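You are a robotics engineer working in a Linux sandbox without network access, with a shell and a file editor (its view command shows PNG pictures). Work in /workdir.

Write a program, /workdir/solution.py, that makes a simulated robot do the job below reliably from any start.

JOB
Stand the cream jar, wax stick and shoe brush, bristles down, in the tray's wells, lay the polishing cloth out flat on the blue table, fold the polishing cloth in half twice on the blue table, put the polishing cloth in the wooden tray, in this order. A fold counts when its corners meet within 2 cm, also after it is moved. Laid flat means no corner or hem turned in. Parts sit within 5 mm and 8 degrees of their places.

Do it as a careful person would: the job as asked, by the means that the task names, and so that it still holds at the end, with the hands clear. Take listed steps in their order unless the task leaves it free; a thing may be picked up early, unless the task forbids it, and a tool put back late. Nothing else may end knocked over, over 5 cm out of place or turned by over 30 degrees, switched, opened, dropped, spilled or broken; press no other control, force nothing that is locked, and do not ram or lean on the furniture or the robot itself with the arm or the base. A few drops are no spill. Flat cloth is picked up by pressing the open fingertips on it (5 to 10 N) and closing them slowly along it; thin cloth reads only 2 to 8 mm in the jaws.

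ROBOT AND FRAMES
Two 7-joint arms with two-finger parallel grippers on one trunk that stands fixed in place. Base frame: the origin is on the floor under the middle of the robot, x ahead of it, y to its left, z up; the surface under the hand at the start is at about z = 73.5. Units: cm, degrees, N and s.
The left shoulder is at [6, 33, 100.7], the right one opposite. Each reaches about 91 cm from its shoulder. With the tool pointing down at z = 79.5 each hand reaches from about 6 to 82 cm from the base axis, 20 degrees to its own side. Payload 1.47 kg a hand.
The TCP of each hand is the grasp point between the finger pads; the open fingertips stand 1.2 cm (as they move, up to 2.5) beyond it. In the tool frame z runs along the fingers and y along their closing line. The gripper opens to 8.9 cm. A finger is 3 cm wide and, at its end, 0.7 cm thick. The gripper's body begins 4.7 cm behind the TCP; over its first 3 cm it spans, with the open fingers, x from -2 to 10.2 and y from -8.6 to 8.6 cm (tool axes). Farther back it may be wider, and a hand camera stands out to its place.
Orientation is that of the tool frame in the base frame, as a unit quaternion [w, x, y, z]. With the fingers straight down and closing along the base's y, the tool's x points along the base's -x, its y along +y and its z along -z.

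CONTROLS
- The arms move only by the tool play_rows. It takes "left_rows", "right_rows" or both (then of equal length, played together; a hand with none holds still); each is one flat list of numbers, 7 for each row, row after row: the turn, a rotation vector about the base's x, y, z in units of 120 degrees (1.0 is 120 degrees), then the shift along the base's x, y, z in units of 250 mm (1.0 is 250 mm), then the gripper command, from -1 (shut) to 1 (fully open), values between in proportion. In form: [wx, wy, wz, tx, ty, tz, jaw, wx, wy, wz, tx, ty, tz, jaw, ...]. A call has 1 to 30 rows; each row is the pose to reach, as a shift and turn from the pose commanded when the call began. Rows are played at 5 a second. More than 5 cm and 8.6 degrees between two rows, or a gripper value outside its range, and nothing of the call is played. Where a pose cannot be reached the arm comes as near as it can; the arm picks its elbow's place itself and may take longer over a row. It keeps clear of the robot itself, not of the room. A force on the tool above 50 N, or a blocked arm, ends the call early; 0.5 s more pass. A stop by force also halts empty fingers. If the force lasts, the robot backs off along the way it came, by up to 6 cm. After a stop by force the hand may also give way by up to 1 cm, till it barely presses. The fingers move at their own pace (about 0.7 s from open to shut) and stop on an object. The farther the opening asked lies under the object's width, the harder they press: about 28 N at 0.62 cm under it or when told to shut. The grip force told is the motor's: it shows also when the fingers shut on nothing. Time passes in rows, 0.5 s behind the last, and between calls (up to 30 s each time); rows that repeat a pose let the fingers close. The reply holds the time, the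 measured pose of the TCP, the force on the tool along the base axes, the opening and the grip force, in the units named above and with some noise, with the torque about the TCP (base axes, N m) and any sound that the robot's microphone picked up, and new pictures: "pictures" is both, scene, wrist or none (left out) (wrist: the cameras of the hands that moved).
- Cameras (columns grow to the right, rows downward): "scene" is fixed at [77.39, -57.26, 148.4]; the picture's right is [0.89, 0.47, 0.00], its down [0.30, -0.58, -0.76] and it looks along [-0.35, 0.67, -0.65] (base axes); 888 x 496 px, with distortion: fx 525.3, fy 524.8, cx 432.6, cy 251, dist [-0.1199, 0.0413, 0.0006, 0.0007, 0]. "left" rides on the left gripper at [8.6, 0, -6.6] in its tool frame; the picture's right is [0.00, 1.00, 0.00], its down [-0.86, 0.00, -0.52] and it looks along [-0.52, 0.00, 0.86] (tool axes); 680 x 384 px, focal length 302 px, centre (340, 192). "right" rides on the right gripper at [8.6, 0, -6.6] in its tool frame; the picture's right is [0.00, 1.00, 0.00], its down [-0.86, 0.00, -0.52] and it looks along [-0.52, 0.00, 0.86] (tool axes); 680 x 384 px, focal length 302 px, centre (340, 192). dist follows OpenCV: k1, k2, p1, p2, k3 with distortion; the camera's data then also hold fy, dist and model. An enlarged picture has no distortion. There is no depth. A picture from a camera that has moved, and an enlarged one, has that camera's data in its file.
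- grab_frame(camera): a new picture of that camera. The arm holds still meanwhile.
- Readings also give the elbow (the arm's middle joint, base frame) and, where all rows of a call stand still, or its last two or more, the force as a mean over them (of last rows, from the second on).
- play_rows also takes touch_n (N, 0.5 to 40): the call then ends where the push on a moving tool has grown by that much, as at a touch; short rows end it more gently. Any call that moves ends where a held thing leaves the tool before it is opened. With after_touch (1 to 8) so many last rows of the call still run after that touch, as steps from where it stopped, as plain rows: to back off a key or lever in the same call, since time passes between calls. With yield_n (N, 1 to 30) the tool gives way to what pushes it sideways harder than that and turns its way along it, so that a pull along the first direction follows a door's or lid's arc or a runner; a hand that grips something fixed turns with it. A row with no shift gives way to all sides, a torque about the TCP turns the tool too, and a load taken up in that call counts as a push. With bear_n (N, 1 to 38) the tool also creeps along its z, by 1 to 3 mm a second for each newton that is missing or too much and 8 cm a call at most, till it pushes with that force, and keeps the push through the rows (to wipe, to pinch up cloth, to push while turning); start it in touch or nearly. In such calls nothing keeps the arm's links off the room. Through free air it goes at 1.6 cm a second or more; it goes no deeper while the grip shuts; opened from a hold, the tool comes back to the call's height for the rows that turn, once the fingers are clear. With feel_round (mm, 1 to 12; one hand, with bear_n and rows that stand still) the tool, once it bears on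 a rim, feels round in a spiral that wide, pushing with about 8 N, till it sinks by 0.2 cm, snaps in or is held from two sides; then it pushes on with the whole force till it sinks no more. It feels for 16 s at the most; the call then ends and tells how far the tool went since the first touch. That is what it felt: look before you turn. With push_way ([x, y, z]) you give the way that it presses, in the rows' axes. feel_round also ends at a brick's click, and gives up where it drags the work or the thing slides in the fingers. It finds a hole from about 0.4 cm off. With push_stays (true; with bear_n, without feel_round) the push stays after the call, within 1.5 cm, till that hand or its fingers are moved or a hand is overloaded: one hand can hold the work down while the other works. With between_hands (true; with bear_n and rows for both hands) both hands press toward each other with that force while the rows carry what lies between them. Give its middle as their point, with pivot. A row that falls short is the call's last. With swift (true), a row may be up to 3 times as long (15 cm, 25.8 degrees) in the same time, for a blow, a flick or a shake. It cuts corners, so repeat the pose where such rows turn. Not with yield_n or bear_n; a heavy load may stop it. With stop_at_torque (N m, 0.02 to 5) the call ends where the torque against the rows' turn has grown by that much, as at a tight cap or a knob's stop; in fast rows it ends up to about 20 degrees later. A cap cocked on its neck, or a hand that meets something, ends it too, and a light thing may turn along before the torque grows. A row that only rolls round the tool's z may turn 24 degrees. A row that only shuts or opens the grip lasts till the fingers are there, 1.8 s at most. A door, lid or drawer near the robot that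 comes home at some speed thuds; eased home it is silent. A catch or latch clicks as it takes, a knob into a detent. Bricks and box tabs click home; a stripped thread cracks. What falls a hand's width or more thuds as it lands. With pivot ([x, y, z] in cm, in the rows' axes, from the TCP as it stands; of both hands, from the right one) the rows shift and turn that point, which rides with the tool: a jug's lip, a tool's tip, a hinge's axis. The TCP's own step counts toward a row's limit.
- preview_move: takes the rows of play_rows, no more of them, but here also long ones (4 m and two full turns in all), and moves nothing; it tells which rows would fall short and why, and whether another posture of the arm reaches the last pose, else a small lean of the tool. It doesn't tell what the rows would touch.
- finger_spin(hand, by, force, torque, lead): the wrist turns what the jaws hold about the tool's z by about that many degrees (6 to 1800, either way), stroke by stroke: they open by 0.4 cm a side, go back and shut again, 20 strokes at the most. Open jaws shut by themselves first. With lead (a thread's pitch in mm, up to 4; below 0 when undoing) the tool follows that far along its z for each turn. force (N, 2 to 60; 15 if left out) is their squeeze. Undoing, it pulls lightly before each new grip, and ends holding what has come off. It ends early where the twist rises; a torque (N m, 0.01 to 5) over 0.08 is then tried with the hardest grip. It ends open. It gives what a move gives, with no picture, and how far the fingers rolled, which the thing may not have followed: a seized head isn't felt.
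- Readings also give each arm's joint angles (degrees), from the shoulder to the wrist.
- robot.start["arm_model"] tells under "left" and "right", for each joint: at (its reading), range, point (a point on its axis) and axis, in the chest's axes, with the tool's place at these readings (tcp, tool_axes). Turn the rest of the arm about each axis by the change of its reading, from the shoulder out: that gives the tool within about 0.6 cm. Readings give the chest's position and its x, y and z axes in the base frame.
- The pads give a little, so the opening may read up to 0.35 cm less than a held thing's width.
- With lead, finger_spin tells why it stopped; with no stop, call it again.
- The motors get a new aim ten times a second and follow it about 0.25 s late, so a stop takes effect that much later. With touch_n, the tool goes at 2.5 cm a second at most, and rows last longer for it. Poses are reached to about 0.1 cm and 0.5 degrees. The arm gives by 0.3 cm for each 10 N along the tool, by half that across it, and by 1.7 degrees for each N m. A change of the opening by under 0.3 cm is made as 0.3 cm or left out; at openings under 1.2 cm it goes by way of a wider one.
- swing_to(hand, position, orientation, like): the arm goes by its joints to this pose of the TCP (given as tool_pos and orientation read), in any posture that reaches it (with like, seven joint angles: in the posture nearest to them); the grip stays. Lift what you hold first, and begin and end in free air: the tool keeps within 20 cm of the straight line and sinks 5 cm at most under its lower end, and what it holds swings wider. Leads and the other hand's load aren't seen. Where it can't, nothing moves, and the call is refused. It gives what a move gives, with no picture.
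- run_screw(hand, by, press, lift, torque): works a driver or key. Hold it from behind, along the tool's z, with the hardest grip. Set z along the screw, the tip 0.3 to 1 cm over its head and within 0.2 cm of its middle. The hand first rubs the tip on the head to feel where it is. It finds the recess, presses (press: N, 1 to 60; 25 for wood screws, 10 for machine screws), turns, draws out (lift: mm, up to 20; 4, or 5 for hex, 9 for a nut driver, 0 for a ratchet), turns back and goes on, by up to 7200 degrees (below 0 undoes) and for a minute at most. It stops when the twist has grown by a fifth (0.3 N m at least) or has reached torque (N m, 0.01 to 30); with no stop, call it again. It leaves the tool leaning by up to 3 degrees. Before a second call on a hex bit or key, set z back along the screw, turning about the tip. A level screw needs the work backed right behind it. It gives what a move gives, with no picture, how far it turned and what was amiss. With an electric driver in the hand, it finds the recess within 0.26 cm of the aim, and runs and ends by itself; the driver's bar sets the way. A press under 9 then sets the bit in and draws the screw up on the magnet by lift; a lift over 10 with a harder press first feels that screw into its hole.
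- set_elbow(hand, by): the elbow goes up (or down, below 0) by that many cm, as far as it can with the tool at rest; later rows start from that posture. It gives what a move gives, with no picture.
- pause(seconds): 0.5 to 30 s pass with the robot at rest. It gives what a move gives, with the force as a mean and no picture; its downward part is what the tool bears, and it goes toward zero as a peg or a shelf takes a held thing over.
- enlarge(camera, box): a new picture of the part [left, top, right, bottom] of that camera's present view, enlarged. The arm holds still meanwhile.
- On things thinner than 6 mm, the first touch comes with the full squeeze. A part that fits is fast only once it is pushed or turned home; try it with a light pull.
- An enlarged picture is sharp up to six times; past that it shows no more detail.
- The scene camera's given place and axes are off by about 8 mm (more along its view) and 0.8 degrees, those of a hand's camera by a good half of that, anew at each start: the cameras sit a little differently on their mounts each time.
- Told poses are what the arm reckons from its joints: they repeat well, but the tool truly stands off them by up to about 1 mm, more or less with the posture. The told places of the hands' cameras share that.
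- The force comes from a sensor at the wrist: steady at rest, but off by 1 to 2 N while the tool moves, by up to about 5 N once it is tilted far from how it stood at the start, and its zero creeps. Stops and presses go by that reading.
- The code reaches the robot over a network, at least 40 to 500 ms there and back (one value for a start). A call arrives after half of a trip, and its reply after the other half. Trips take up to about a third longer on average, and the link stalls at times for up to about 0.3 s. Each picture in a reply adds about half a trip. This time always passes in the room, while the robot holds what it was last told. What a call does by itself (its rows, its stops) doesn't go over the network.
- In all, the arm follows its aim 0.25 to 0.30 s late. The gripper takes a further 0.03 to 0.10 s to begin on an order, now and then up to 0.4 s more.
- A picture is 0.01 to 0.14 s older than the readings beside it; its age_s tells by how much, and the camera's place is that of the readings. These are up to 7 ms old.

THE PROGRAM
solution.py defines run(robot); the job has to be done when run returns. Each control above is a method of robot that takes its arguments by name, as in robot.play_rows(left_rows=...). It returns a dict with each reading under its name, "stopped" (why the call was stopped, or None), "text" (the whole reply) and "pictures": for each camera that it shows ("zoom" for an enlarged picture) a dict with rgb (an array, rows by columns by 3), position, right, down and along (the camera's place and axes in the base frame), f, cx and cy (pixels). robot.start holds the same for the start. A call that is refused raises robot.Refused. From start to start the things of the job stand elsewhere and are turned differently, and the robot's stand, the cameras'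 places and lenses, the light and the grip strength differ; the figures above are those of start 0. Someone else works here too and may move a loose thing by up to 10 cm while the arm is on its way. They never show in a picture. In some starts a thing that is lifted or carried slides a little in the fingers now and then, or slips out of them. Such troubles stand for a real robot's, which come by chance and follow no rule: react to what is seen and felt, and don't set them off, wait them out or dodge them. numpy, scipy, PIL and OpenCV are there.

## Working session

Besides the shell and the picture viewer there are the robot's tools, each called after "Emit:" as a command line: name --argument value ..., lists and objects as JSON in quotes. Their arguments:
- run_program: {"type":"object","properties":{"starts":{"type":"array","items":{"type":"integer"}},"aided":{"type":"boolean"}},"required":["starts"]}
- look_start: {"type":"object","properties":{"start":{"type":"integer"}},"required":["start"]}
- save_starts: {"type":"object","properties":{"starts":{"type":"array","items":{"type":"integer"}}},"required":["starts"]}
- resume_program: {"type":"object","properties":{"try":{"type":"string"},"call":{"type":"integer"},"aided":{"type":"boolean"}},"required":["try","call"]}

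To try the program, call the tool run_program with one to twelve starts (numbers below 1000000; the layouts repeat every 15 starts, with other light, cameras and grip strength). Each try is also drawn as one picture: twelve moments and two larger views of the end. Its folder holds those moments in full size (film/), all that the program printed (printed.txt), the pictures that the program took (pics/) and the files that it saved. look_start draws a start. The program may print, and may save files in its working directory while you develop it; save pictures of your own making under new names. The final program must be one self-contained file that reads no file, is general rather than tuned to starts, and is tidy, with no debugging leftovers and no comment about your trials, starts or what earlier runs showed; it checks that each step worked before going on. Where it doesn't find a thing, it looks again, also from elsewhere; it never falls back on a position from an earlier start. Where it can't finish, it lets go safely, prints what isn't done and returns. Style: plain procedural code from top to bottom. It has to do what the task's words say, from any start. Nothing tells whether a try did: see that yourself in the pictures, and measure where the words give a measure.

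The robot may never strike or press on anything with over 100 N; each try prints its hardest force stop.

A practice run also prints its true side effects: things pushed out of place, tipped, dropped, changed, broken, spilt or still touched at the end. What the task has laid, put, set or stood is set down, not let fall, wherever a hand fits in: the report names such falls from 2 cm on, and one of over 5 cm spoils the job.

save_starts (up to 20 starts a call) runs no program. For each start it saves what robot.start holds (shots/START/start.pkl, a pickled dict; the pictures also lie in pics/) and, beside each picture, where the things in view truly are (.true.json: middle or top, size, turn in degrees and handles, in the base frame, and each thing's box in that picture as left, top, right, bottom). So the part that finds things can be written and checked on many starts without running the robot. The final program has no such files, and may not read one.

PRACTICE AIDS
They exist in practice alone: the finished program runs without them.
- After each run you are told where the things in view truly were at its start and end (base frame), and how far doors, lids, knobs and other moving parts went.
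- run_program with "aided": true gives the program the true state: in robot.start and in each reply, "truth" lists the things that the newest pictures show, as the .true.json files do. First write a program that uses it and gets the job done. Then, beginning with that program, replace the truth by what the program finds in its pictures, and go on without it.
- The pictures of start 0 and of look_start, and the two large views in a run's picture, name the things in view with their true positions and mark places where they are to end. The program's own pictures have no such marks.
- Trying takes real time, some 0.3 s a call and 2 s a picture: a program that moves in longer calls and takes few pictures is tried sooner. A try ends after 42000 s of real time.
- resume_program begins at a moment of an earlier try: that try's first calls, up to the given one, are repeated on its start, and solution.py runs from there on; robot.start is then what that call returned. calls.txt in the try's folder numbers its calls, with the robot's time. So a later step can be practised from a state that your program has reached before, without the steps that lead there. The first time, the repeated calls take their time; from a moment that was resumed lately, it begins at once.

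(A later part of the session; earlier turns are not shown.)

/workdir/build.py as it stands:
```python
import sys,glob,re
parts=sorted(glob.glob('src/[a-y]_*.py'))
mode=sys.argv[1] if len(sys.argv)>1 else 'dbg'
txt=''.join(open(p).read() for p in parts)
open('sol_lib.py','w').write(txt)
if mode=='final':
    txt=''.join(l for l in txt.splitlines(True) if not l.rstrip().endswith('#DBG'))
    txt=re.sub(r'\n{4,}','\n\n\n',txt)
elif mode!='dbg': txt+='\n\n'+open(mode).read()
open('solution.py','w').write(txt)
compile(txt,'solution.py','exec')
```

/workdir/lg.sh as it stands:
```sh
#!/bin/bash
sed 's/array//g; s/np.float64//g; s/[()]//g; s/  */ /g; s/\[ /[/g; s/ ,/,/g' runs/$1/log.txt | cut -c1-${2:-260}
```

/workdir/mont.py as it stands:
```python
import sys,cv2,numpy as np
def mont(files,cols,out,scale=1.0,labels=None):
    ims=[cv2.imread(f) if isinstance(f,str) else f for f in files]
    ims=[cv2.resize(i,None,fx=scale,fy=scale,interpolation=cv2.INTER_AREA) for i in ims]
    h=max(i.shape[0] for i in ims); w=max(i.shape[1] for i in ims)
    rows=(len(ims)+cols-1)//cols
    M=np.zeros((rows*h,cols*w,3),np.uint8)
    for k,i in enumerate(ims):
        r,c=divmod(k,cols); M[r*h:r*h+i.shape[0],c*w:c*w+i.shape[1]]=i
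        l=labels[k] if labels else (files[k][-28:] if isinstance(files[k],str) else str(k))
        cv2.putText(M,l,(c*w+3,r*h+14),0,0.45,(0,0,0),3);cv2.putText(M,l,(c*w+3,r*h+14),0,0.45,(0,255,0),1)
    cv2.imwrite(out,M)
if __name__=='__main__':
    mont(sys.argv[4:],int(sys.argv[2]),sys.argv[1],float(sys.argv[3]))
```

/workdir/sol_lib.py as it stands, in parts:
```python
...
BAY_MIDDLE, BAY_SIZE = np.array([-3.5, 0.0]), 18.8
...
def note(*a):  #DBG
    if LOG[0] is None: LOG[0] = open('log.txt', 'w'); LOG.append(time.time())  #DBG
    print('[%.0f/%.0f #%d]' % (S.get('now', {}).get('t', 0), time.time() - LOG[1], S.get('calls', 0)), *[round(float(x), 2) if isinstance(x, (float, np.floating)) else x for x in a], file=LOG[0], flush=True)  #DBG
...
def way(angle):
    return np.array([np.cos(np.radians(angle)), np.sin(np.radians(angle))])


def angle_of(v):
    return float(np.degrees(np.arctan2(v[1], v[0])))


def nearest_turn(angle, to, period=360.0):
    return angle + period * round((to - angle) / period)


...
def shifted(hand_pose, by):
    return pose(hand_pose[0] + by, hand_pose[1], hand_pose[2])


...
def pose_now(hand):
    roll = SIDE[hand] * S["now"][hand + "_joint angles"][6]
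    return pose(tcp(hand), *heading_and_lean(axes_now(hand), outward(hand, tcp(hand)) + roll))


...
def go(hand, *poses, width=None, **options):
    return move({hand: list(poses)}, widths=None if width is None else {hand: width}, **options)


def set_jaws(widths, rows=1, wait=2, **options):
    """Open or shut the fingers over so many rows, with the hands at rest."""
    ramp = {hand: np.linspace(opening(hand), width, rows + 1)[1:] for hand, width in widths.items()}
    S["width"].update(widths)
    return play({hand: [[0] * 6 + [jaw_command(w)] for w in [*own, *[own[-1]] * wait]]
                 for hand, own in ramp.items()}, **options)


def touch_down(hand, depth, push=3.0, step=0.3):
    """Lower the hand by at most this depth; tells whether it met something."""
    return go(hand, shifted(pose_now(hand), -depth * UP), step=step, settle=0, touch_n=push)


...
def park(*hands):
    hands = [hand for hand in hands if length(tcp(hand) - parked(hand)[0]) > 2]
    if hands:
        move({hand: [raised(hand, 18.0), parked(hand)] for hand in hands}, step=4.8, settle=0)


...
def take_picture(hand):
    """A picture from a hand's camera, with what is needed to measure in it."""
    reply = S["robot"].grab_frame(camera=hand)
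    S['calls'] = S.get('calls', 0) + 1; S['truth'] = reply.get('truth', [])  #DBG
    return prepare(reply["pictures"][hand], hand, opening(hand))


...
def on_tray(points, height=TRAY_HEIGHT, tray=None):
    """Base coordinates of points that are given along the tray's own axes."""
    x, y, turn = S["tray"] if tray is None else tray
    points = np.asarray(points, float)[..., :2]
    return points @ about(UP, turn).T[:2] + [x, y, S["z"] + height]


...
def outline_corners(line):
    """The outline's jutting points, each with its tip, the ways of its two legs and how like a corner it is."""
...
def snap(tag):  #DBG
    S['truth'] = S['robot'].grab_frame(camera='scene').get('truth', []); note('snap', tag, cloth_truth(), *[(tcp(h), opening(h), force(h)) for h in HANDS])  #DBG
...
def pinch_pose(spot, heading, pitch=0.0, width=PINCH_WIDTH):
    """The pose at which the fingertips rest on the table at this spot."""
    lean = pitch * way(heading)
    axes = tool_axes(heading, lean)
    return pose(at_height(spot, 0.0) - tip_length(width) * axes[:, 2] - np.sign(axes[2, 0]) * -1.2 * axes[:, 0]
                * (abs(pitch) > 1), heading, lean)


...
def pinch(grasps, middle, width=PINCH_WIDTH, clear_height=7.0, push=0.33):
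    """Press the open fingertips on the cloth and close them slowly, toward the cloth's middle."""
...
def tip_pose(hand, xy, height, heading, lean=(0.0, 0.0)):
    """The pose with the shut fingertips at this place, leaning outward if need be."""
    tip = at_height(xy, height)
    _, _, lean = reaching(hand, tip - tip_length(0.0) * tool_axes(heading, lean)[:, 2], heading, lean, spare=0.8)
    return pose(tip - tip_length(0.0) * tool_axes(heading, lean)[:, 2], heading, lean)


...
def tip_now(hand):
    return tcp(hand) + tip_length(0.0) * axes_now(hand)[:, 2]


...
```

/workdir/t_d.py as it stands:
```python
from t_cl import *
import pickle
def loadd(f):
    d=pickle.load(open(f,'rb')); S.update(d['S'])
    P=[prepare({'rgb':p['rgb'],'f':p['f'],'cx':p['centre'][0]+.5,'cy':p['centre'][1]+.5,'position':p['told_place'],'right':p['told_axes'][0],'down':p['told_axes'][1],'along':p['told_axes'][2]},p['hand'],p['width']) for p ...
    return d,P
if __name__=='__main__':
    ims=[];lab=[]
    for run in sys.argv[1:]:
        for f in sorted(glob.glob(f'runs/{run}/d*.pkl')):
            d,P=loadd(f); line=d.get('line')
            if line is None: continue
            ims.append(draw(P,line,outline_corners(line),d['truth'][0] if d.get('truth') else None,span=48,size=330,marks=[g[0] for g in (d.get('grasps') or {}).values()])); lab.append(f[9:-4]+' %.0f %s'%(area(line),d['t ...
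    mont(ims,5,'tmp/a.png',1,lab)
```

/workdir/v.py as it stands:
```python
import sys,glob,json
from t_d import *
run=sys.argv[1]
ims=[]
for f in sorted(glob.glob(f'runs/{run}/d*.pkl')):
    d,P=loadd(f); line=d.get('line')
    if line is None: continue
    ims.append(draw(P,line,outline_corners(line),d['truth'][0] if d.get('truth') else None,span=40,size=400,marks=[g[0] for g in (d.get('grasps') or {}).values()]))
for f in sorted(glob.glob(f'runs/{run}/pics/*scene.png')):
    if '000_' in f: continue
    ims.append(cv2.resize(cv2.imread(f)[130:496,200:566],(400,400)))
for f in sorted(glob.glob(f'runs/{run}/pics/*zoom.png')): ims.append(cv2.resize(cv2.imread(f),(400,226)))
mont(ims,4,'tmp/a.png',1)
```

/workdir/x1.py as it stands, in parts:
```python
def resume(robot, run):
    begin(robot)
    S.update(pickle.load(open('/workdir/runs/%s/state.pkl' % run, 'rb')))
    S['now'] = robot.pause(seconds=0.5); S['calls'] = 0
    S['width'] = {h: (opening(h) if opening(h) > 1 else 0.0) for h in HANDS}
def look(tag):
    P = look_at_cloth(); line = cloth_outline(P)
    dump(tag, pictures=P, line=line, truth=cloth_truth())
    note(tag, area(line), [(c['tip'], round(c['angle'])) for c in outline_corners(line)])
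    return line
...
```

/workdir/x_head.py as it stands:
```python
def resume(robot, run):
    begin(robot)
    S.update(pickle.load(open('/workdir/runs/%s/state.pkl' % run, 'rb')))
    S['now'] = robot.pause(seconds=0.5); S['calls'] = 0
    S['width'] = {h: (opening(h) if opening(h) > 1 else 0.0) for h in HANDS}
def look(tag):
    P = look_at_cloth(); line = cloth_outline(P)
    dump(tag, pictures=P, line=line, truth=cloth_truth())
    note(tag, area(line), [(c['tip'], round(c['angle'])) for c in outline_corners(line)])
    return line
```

Emit:
resume_program --try "012_start8" --call 174 --aided true

```text
start 8: the program ran to its end; ended at 409 s after 21 calls; force stops 0; side effects: none; picture: runs/013_start8/film.png
truly, at the start (base frame, cm): shoe brush middle [74.1, 33.0, 75.2], turned 0.0 degrees; cream jar middle [76.7, 25.4, 75.5], turned 70.0 degrees; wax stick middle [67.9, -3.2, 76.4], turned -76.0 degrees; polishing cloth middle [75.5, -14.8, 75.8], its own corners [[79.1, -4.2, 73.8], [73.7, -15.1, 73.6], [82.7, -23.8, 74.2], [74.1, -9.1, 75.7]], 17% lying open; blue table top [59.0, 0.5, 73.5], turned 0.0 degrees; wooden tray top [48.5, 20.0, 74.1], turned -90.0 degrees; top plate middle [37.2, 59.5, 75.8], turned -90.0 degrees; guide plate middle [29.0, 59.5, 75.3], turned -90.0 degrees; rib rest middle [29.0, 59.5, 74.1], turned -90.0 degrees; die base middle [46.5, 59.5, 78.6], turned -90.0 degrees; medium punch middle [33.2, 44.0, 76.5], turned -90.0 degrees; medium punch middle [37.6, 44.0, 76.5], turned -90.0 degrees; large punch middle [42.0, 44.0, 76.5], turned -90.0 degrees; small punch middle [35.4, 40.0, 76.5], turned -90.0 degrees; medium punch middle [46.4, 44.0, 76.5], turned -90.0 degrees; small punch middle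 [39.8, 40.0, 76.5], turned -90.0 degrees
truly, at the end (base frame, cm): shoe brush middle [61.8, 24.8, 75.8], turned 90.0 degrees; cream jar middle [61.7, 16.9, 76.1], turned 70.0 degrees; wax stick middle [61.7, 12.2, 77.0], turned -167.0 degrees; polishing cloth middle [49.1, -5.1, 73.9], its own corners [[55.3, -13.1, 74.1], [54.4, -12.5, 74.2], [56.5, -11.6, 73.6], [55.6, -12.4, 73.9]], 27% lying open; blue table top [59.0, 0.5, 73.5], turned 0.0 degrees; wooden tray top [48.5, 20.0, 74.1], turned -90.0 degrees; ninth strap end middle [58.6, -38.8, 82.3], turned to 125.0 degrees (shut 0.0, open 125.0); first strap end middle [62.2, -38.3, 82.2], turned to 125.0 degrees (shut 0.0, open 125.0); second strap end middle [64.5, -38.3, 82.2], turned to 125.0 degrees (shut 0.0, open 125.0); eighth strap end middle [58.6, -45.2, 82.3], turned to 125.0 degrees (shut 0.0, open 125.0); third strap end middle [67.0, -38.7, 82.2], turned to 125.0 degrees (shut 0.0, open 125.0); seventh strap end middle [62.9, -45.6, 82.2], turned to 125.0 degrees (shut 0.0, open 125.0); moulded upper middle [61.2, -42.1, 78.1], turned 0.0 degrees; fourth strap end middle [68.9, -41.2, 82.2], turned to 125.0 degrees (shut 0.0, open 125.0); wooden tray middle [52.0, 20.0, 74.8], turned -90.0 degrees; sixth strap end middle [65.4, -45.2, 82.2], turned to 125.0 degrees (shut 0.0, open 125.0)
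truly, parts that move: ninth strap end turns from 0 (shut) to 125 (open) degrees: 125 at the start, 125 to 125 on the way, 125 at the end; first strap end turns from 0 (shut) to 125 (open) degrees: 125 at the start, 125 to 125 on the way, 125 at the end; second strap end turns from 0 (shut) to 125 (open) degrees: 125 at the start, 125 to 125 on the way, 125 at the end; eighth strap end turns from 0 (shut) to 125 (open) degrees: 125 at the start, 125 to 125 on the way, 125 at the end; third strap end turns from 0 (shut) to 125 (open) degrees: 125 at the start, 125 to 125 on the way, 125 at the end; seventh strap end turns from 0 (shut) to 125 (open) degrees: 125 at the start, 125 to 125 on the way, 125 at the end; fourth strap end turns from 0 (shut) to 125 (open) degrees: 125 at the start, 125 to 125 on the way, 125 at the end; sixth strap end turns from 0 (shut) to 125 (open) degrees: 125 at the start, 125 to 125 on the way, 125 at the end
```

```bash
cd /workdir; ./lg.sh 013_start8; sed -i "s/pics\/\*scene.png'))\[1:\]:/pics\/*scene.png')):\n    if '000_' in f: continue/; s/^mont(ims,4/for f in sorted(glob.glob(f'runs\/{run}\/pics\/*zoom.png')): ims.append(cv2.resize(cv2.imread(f),(400,226)))\nmont(ims,4/" v.py; python3 v.py 013_start8; ls runs/013_start8/pics | grep png
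```

```text
[370/0 #3] LOOK [[55.9, -26.0, 73.7], [55.9, -25.4, 73.9], [56.4, 3.8, 74.1], [56.0, 3.2, 73.7]], 0.51, 74.7
[370/0 #3] a 441.93 [[41.24, -25.88], 87, [56.08, -26.15], 87, [56.41, 3.77], 88, [41.44, 3.7 ], 87]
[381/8 #8] touched [-0.01, -0.01, 0.23], [-0.2, -0.7, 0.5]
[392/36 #9] closed 0.9, 13.2, [-0.2, -1.4, 6.3]
[393/42 #10] lifted 0.61, 6.4, [0.1, -0.6, -0.5] [[55.5, -24.1, 73.7], [55.5, -23.5, 73.9], [56.4, 2.3, 74.1], [56.0, 1.7, 73.7]], 0.45, 76.7
[397/60 #11] snap hung [[55.1, -19.7, 76.6], [54.1, -20.2, 77.3], [56.1, -16.0, 77.3], [55.4, -17.3, 77.0]], 0.1, 92.0 [48.73, -18.17, 92.97], 0.61, [-0.4, -0.7, -0.6] [35.98, -41.97, 105.55], 8.9, [-0.1, -0.2, 0. ]
[402/84 #12] snap folded [[55.3, -13.0, 74.2], [54.3, -12.4, 74.3], [56.4, -11.6, 73.6], [55.6, -12.4, 73.9]], 0.25, 76.9 [48.78, 2.06, 76.99], 0.61, [-0.8, -0.3, 0.1] [35.98, -41.96, 105.55], 8.9, [-0.1, -0.1, 0.1]
[408/95 #17] LOOK [[55.3, -13.1, 74.1], [54.4, -12.5, 74.2], [56.5, -11.6, 73.6], [55.6, -12.4, 73.9]], 0.27, 75.8
[408/95 #17] b 227.67 [[40.53, -11.35], 95, [55.06, -13.15], 113, [56.67, 1.93], 90, [41.51, 2.9 ], 90]
214_right.png
217_left.png
218_right.png
219_right.png
220_zoom.png
229_scene.png
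231_scene.png
235_left.png
236_right.png
```

View /workdir/tmp/a.png

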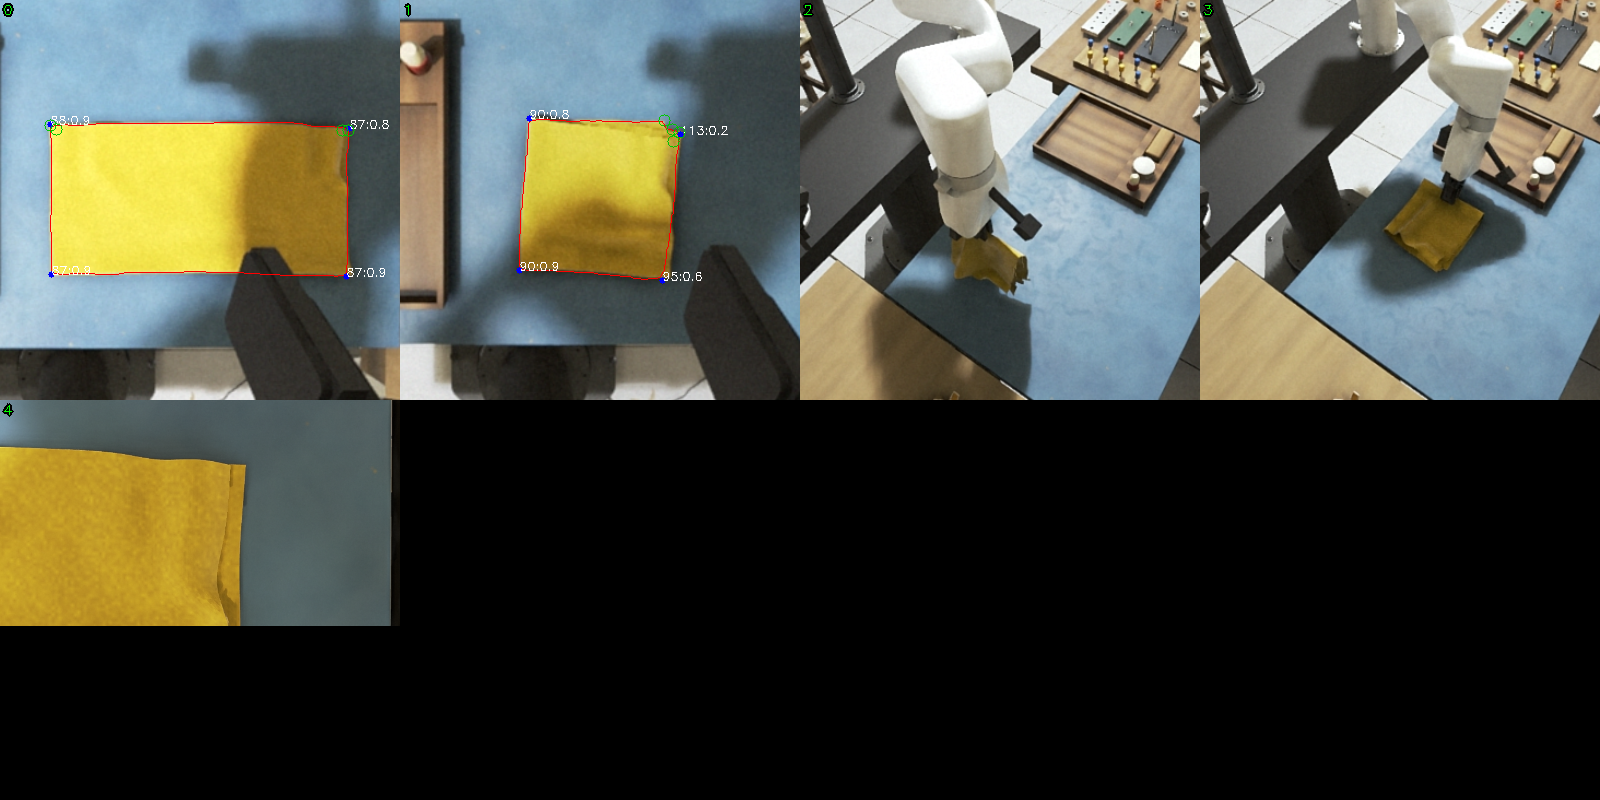

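```bash
cd /workdir && tail -1 runs/013_start8/calls.txt && cat x_head.py - > x1.py <<'E'
def run(robot):
    resume(robot, '009_start8')
    line = look('a')
    (c, size, ang) = cv2.minAreaRect(line.astype(np.float32))
    mid = np.array(c); ang = nearest_turn(ang, 0, 90); note(c, size, ang)
    W = 6.0; h = 'left'
    park('right')
    pinch({h: pinch_pose(mid, ang, width=W)}, mid, width=W)
    bay = on_tray(BAY_MIDDLE)[:2]
    go(h, tip_pose(h, mid, 10.0, ang), step=1.5, settle=2)
    snap('hung')
    go(h, tip_pose(h, bay, 10.0, 0.0), tip_pose(h, bay, 2.0, 0.0), step=1.5, settle=2)
    snap('down')
    touch_down(h, 1.5, 2.0)
    set_jaws({h: W}, rows=1, wait=1)
    snap('open')
    go(h, shifted(pose_now(h), [0, 0, 8]), step=1.0)
    park(h)
    snap('end')
E
python3 build.py x1.py
```

```text
195 408.7 s grab_frame
```

Emit:
resume_program --try "013_start8" --call 195 --aided true

```text
start 8: the program ran to its end; ended at 447 s after 20 calls; force stops 0; side effects: none; picture: runs/014_start8/film.png
truly, at the start (base frame, cm): shoe brush middle [74.1, 33.0, 75.2], turned 0.0 degrees; cream jar middle [76.7, 25.4, 75.5], turned 70.0 degrees; wax stick middle [67.9, -3.2, 76.4], turned -76.0 degrees; polishing cloth middle [75.5, -14.8, 75.8], its own corners [[79.1, -4.2, 73.8], [73.7, -15.1, 73.6], [82.7, -23.8, 74.2], [74.1, -9.1, 75.7]], 17% lying open; blue table top [59.0, 0.5, 73.5], turned 0.0 degrees; wooden tray top [48.5, 20.0, 74.1], turned -90.0 degrees; top plate middle [37.2, 59.5, 75.8], turned -90.0 degrees; guide plate middle [29.0, 59.5, 75.3], turned -90.0 degrees; rib rest middle [29.0, 59.5, 74.1], turned -90.0 degrees; die base middle [46.5, 59.5, 78.6], turned -90.0 degrees; medium punch middle [33.2, 44.0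, 76.5], turned -90.0 degrees; medium punch middle [37.6, 44.0, 76.5], turned -90.0 degrees; large punch middle [42.0, 44.0, 76.5], turned -90.0 degrees; small punch middle [35.4, 40.0, 76.5], turned -90.0 degrees; medium punch middle [46.4, 44.0, 76.5], turned -90.0 degrees; small punch middle [39.8, 40.0, 76.5], turned -90.0 degrees
truly, at the end (base frame, cm): shoe brush middle [61.8, 24.8, 75.8], turned 90.0 degrees; cream jar middle [61.7, 16.9, 76.1], turned 70.0 degrees; wax stick middle [61.7, 12.2, 77.0], turned -167.0 degrees; polishing cloth middle [48.3, 19.2, 75.4], its own corners [[55.5, 13.5, 74.4], [53.8, 13.9, 74.4], [55.2, 19.4, 74.2], [54.4, 16.4, 74.2]], 18% lying open; blue table top [59.0, 0.5, 73.5], turned 0.0 degrees; wooden tray top [48.5, 20.0, 74.1], turned -90.0 degrees; small punch middle [35.4, 40.0, 76.5], turned -90.0 degrees; small punch middle [39.8, 40.0, 76.5], turned -90.0 degrees; medium punch middle [37.6, 44.0, 76.5], turned -90.0 degrees; medium punch middle [33.2, 44.0, 76.5], turned -90.0 degrees; small punch middle [44.2, 40.0, 76.5], turned -90.0 degrees; large punch middle [42.0, 44.0, 76.5], turned -90.0 degrees; medium punch middle [46.4, 44.0, 76.5], turned -90.0 degrees; medium punch middle [48.6, 40.0, 76.5], turned -90.0 degrees; punch rack middle [42.0, 42.0, 74.6], turned -90.0 degrees; small punch middle [50.8, 44.0, 76.5], turned -90.0 degrees
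truly, parts that move: ninth strap end turns from 0 (shut) to 125 (open) degrees: 125 at the start, 125 to 125 on the way, 125 at the end; first strap end turns from 0 (shut) to 125 (open) degrees: 125 at the start, 125 to 125 on the way, 125 at the end; second strap end turns from 0 (shut) to 125 (open) degrees: 125 at the start, 125 to 125 on the way, 125 at the end; eighth strap end turns from 0 (shut) to 125 (open) degrees: 125 at the start, 125 to 125 on the way, 125 at the end; third strap end turns from 0 (shut) to 125 (open) degrees: 125 at the start, 125 to 125 on the way, 125 at the end; seventh strap end turns from 0 (shut) to 125 (open) degrees: 125 at the start, 125 to 125 on the way, 125 at the end; fourth strap end turns from 0 (shut) to 125 (open) degrees: 125 at the start, 125 to 125 on the way, 125 at the end; sixth strap end turns from 0 (shut) to 125 (open) degrees: 125 at the start, 125 to 125 on the way, 125 at the end
```

```bash
cd /workdir; ./lg.sh 014_start8; sed -i 's/\[130:496,200:566\]/[130:430,280:580]/' v.py; python3 v.py 014_start8
```

```text
[412/0 #3] LOOK [[55.3, -13.1, 74.1], [54.4, -12.5, 74.2], [56.5, -11.6, 73.6], [55.6, -12.4, 73.9]], 0.27, 75.8
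[412/0 #3] a 228.09 [[40.43, -11.2 ], 95, [55.18, -13.04], 114, [56.74, 1.85], 92, [41.66, 2.9 ], 93]
[412/0 #3] 48.947349548339844, -4.9707794189453125 15.272368431091309, 15.851693153381348 -4.66
[422/10 #7] touched [0.01, -0.07, 0.4 ], [-0.3, -0.5, 0.9]
[428/39 #8] closed 0.9, 27.5, [1., 1., 9.3]
[430/45 #9] lifted 0.77, 23.3, [0., -0.3, -0.2] [[55.3, -11.7, 74.2], [53.6, -10.7, 74.6], [56.4, -11.1, 73.6], [55.7, -11.2, 73.8]], 0.2, 78.0
[432/57 #10] snap hung [[55.9, -7.8, 78.1], [54.6, -7.2, 79.1], [55.6, -5.7, 75.5], [55.8, -6.9, 77.5]], 0.1, 86.0 [48.96, -4.98, 86. ], 0.77, [-0.3, -1., -0.4] [35.95, -41.95, 105.48], 8.9, [-0.5, -0.1, 0.3]
[438/95 #11] snap down [[55.2, 14.0, 74.6], [53.4, 14.7, 75.0], [55.1, 19.4, 74.2], [54.3, 16.5, 74.2]], 0.15, 78.3 [48.63, 20.12, 78.06], 0.77, [1.2, -0.2, 3.4] [35.94, -41.96, 105.49], 8.9, [-0.3, 0., 0.3]
[441/116 #13] snap open [[55.5, 13.5, 74.4], [53.8, 14.0, 74.4], [55.2, 19.3, 74.2], [54.4, 16.4, 74.2]], 0.19, 78.6 [48.46, 20.07, 77.97], 6.02, [0.2, -0.5, -0.1] [35.95, -41.96, 105.49], 8.9, [-0.2, 0., 0.2]
[446/124 #15] snap end [[55.5, 13.5, 74.4], [53.8, 13.9, 74.4], [55.2, 19.4, 74.2], [54.4, 16.4, 74.2]], 0.18, 78.8 [35.96, 42.05, 105.47], 6.02, [0., -1., 0.1] [35.95, -41.95, 105.48], 8.9, [-0.5, 0.1, 0.2]
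```

View /workdir/tmp/a.png

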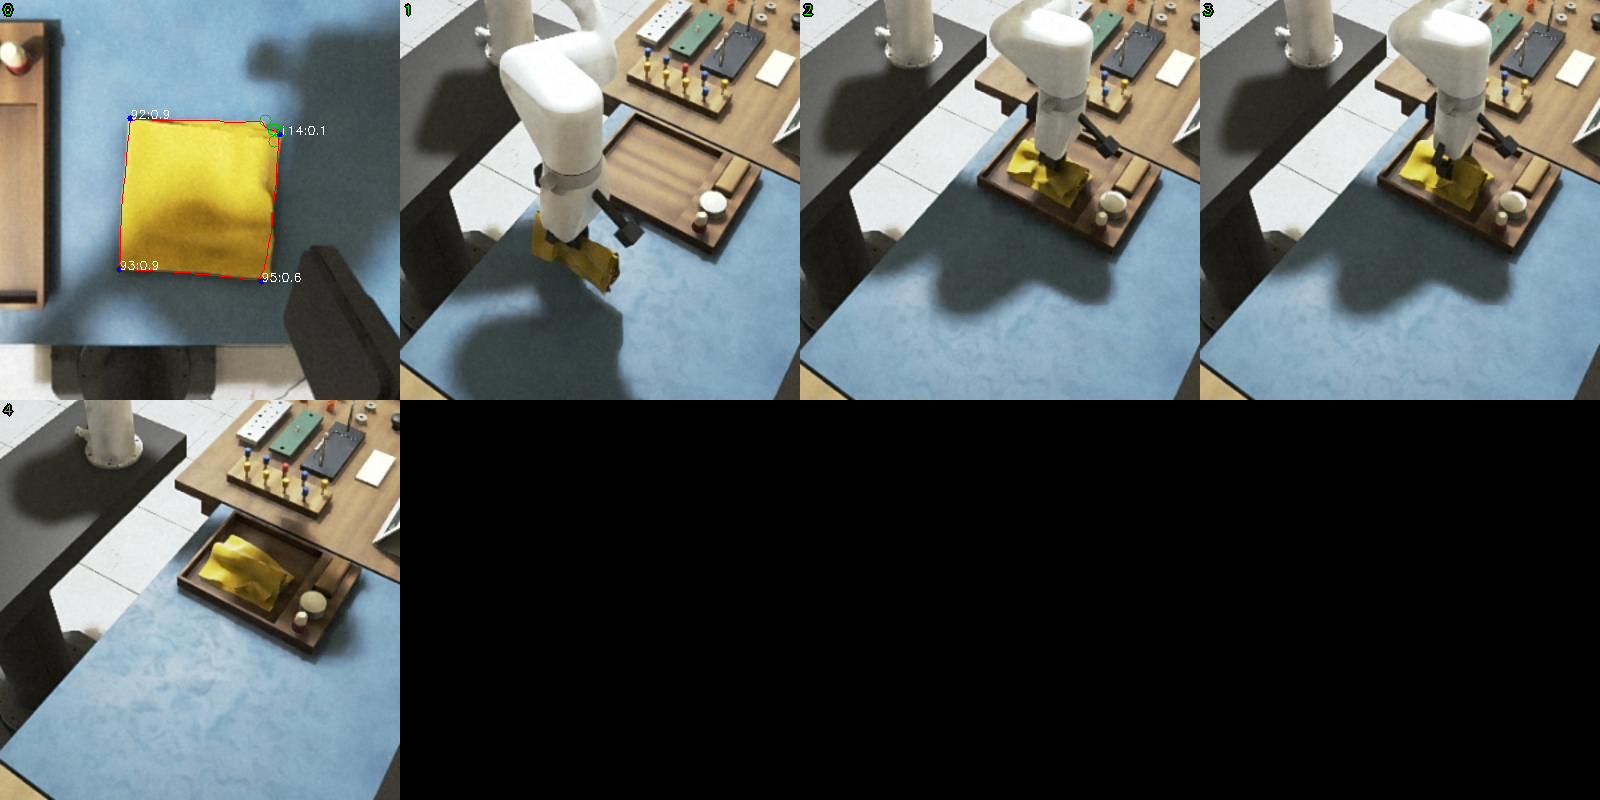

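```bash
cd /workdir && cat x_head.py - > x1.py <<'E'
def run(robot):
    resume(robot, '009_start8')
    line = look('a')
    T = sorted([c['tip'] for c in outline_corners(line)], key=lambda t: -t[1])[:2]
    a, b = sorted(T, key=lambda t: t[0])
    ang = angle_of(b - a); out = way(ang + 90); edge = (a + b) / 2
    W = 4.0; h = 'left'
    park('right')
    pinch({h: pinch_pose(edge - 1.0 * out, ang, width=W)}, edge - 7 * out, width=W, push=0.2)
    p = take_picture(h)
    bay = on_tray(BAY_MIDDLE)[:2]
    t = tip_now(h)[:2]
    go(h, *[tip_pose(h, t + [0, y], z, 0.0) for y, z in [(-2, 8), (-5, 19)]], step=1.5, settle=2)
    snap('hung')
    go(h, *[tip_pose(h, bay + [0, y], z, 0.0, (0, -t)) for y, z, t in [(-11, 19, 0), (-7, 14.5, 5), (-2, 9, 15), (4, 4.0, 25), (6.5, 2.2, 25)]], step=1.5, settle=2)
    snap('down')
    set_jaws({h: 3.0}, rows=1, wait=1)
    go(h, shifted(pose_now(h), [0, 3, 8]), step=1.0)
    park(h)
    snap('end')
E
python3 build.py x1.py
```

```text
(no output)
```

Emit:
resume_program --try "013_start8" --call 195 --aided true

```text
start 8: the program ran to its end; ended at 446 s after 20 calls; force stops 0; side effects: none; picture: runs/015_start8/film.png
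truly, at the start (base frame, cm): shoe brush middle [74.1, 33.0, 75.2], turned 0.0 degrees; cream jar middle [76.7, 25.4, 75.5], turned 70.0 degrees; wax stick middle [67.9, -3.2, 76.4], turned -76.0 degrees; polishing cloth middle [75.5, -14.8, 75.8], its own corners [[79.1, -4.2, 73.8], [73.7, -15.1, 73.6], [82.7, -23.8, 74.2], [74.1, -9.1, 75.7]], 17% lying open; blue table top [59.0, 0.5, 73.5], turned 0.0 degrees; wooden tray top [48.5, 20.0, 74.1], turned -90.0 degrees; top plate middle [37.2, 59.5, 75.8], turned -90.0 degrees; guide plate middle [29.0, 59.5, 75.3], turned -90.0 degrees; rib rest middle [29.0, 59.5, 74.1], turned -90.0 degrees; die base middle [46.5, 59.5, 78.6], turned -90.0 degrees; medium punch middle [33.2, 44.0, 76.5], turned -90.0 degrees; medium punch middle [37.6, 44.0, 76.5], turned -90.0 degrees; large punch middle [42.0, 44.0, 76.5], turned -90.0 degrees; small punch middle [35.4, 40.0, 76.5], turned -90.0 degrees; medium punch middle [46.4, 44.0, 76.5], turned -90.0 degrees; small punch middle [39.8, 40.0, 76.5], turned -90.0 degrees
truly, at the end (base frame, cm): shoe brush middle [61.8, 25.0, 75.8], turned 89.0 degrees; cream jar middle [61.6, 17.1, 76.1], turned 69.0 degrees; wax stick middle [61.6, 12.4, 77.0], turned -168.0 degrees; polishing cloth middle [49.0, 20.9, 75.0], its own corners [[54.7, 12.5, 75.3], [54.9, 14.7, 75.6], [54.8, 13.3, 74.9], [55.6, 13.8, 74.6]], 24% lying open; blue table top [59.0, 0.5, 73.5], turned 0.0 degrees; wooden tray top [48.4, 20.4, 74.1], turned -91.0 degrees; small punch middle [35.4, 40.0, 76.5], turned -90.0 degrees; small punch middle [39.8, 40.0, 76.5], turned -90.0 degrees; medium punch middle [37.6, 44.0, 76.5], turned -90.0 degrees; medium punch middle [33.2, 44.0, 76.5], turned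 -90.0 degrees; small punch middle [44.2, 40.0, 76.5], turned -90.0 degrees; large punch middle [42.0, 44.0, 76.5], turned -90.0 degrees; medium punch middle [46.4, 44.0, 76.5], turned -90.0 degrees; medium punch middle [48.6, 40.0, 76.5], turned -90.0 degrees; small punch middle [50.8, 44.0, 76.5], turned -90.0 degrees; punch rack middle [42.0, 42.0, 74.6], turned -90.0 degrees
truly, parts that move: ninth strap end turns from 0 (shut) to 125 (open) degrees: 125 at the start, 125 to 125 on the way, 125 at the end; first strap end turns from 0 (shut) to 125 (open) degrees: 125 at the start, 125 to 125 on the way, 125 at the end; second strap end turns from 0 (shut) to 125 (open) degrees: 125 at the start, 125 to 125 on the way, 125 at the end; eighth strap end turns from 0 (shut) to 125 (open) degrees: 125 at the start, 125 to 125 on the way, 125 at the end; third strap end turns from 0 (shut) to 125 (open) degrees: 125 at the start, 125 to 125 on the way, 125 at the end; seventh strap end turns from 0 (shut) to 125 (open) degrees: 125 at the start, 125 to 125 on the way, 125 at the end; fourth strap end turns from 0 (shut) to 125 (open) degrees: 125 at the start, 125 to 125 on the way, 125 at the end; sixth strap end turns from 0 (shut) to 125 (open) degrees: 125 at the start, 125 to 125 on the way, 125 at the end
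```

```bash
cd /workdir; ./lg.sh 015_start8; cat > v2.py <<'E'
import sys,glob,cv2
from mont import mont
ims=[]
for run in sys.argv[1:]:
  for f in sorted(glob.glob(f'runs/{run}/pics/*.png'))[3:]:
    i=cv2.imread(f)
    ims.append(cv2.resize(i[130:430,280:580],(400,400)) if 'scene' in f else cv2.resize(i[:,148:532],(400,400)))
mont(ims[-8:],4,'tmp/a.png',1)
E
python3 v2.py 015_start8
```

```text
[412/0 #3] LOOK [[55.3, -13.1, 74.1], [54.4, -12.5, 74.2], [56.5, -11.6, 73.6], [55.6, -12.4, 73.9]], 0.27, 75.8
[412/0 #3] a 227.47 [[40.46, -11.18], 96, [55.17, -13.06], 111, [56.72, 1.91], 90, [41.6, 2.9], 92]
[422/9 #7] touched [-0.02, 0.05, 0.4 ], [0.4, -0.6, 1.6]
[425/21 #8] closed 0.83, 22.1, [-0.2, 0.7, 3.8]
[426/26 #9] lifted 0.35, 9.4, [0.4, -1.1, 0. ] [[55.0, -14.0, 74.2], [54.3, -12.9, 74.3], [56.1, -12.5, 73.6], [55.3, -13.4, 73.9]], 0.24, 77.1
[430/47 #11] snap hung [[54.4, -6.3, 78.3], [54.4, -8.1, 80.7], [53.7, -2.9, 78.5], [54.4, -4.5, 78.7]], 0.1, 94.5 [48.92, -5.55, 94.98], 0.35, [-0.3, -0.6, -0.2] [35.94, -41.97, 105.52], 8.9, [-0.4, 0., 0.3]
[439/78 #13] snap down [[54.8, 12.5, 75.5], [54.9, 14.7, 75.7], [54.9, 13.2, 75.0], [55.7, 13.8, 74.8]], 0.24, 77.5 [48.55, 27.52, 77.95], 0.35, [-0.6, -0.8, 0.2] [35.94, -41.97, 105.52], 8.9, [-0.3, 0., 0.4]
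[446/93 #16] snap end [[54.7, 12.5, 75.3], [54.9, 14.7, 75.6], [54.8, 13.3, 74.9], [55.6, 13.8, 74.6]], 0.24, 77.3 [36.03, 41.9, 105.51], 2.94, [0., -0.6, 0.3] [35.94, -41.96, 105.51], 8.9, [-0.3, 0.1, 0.3]
```

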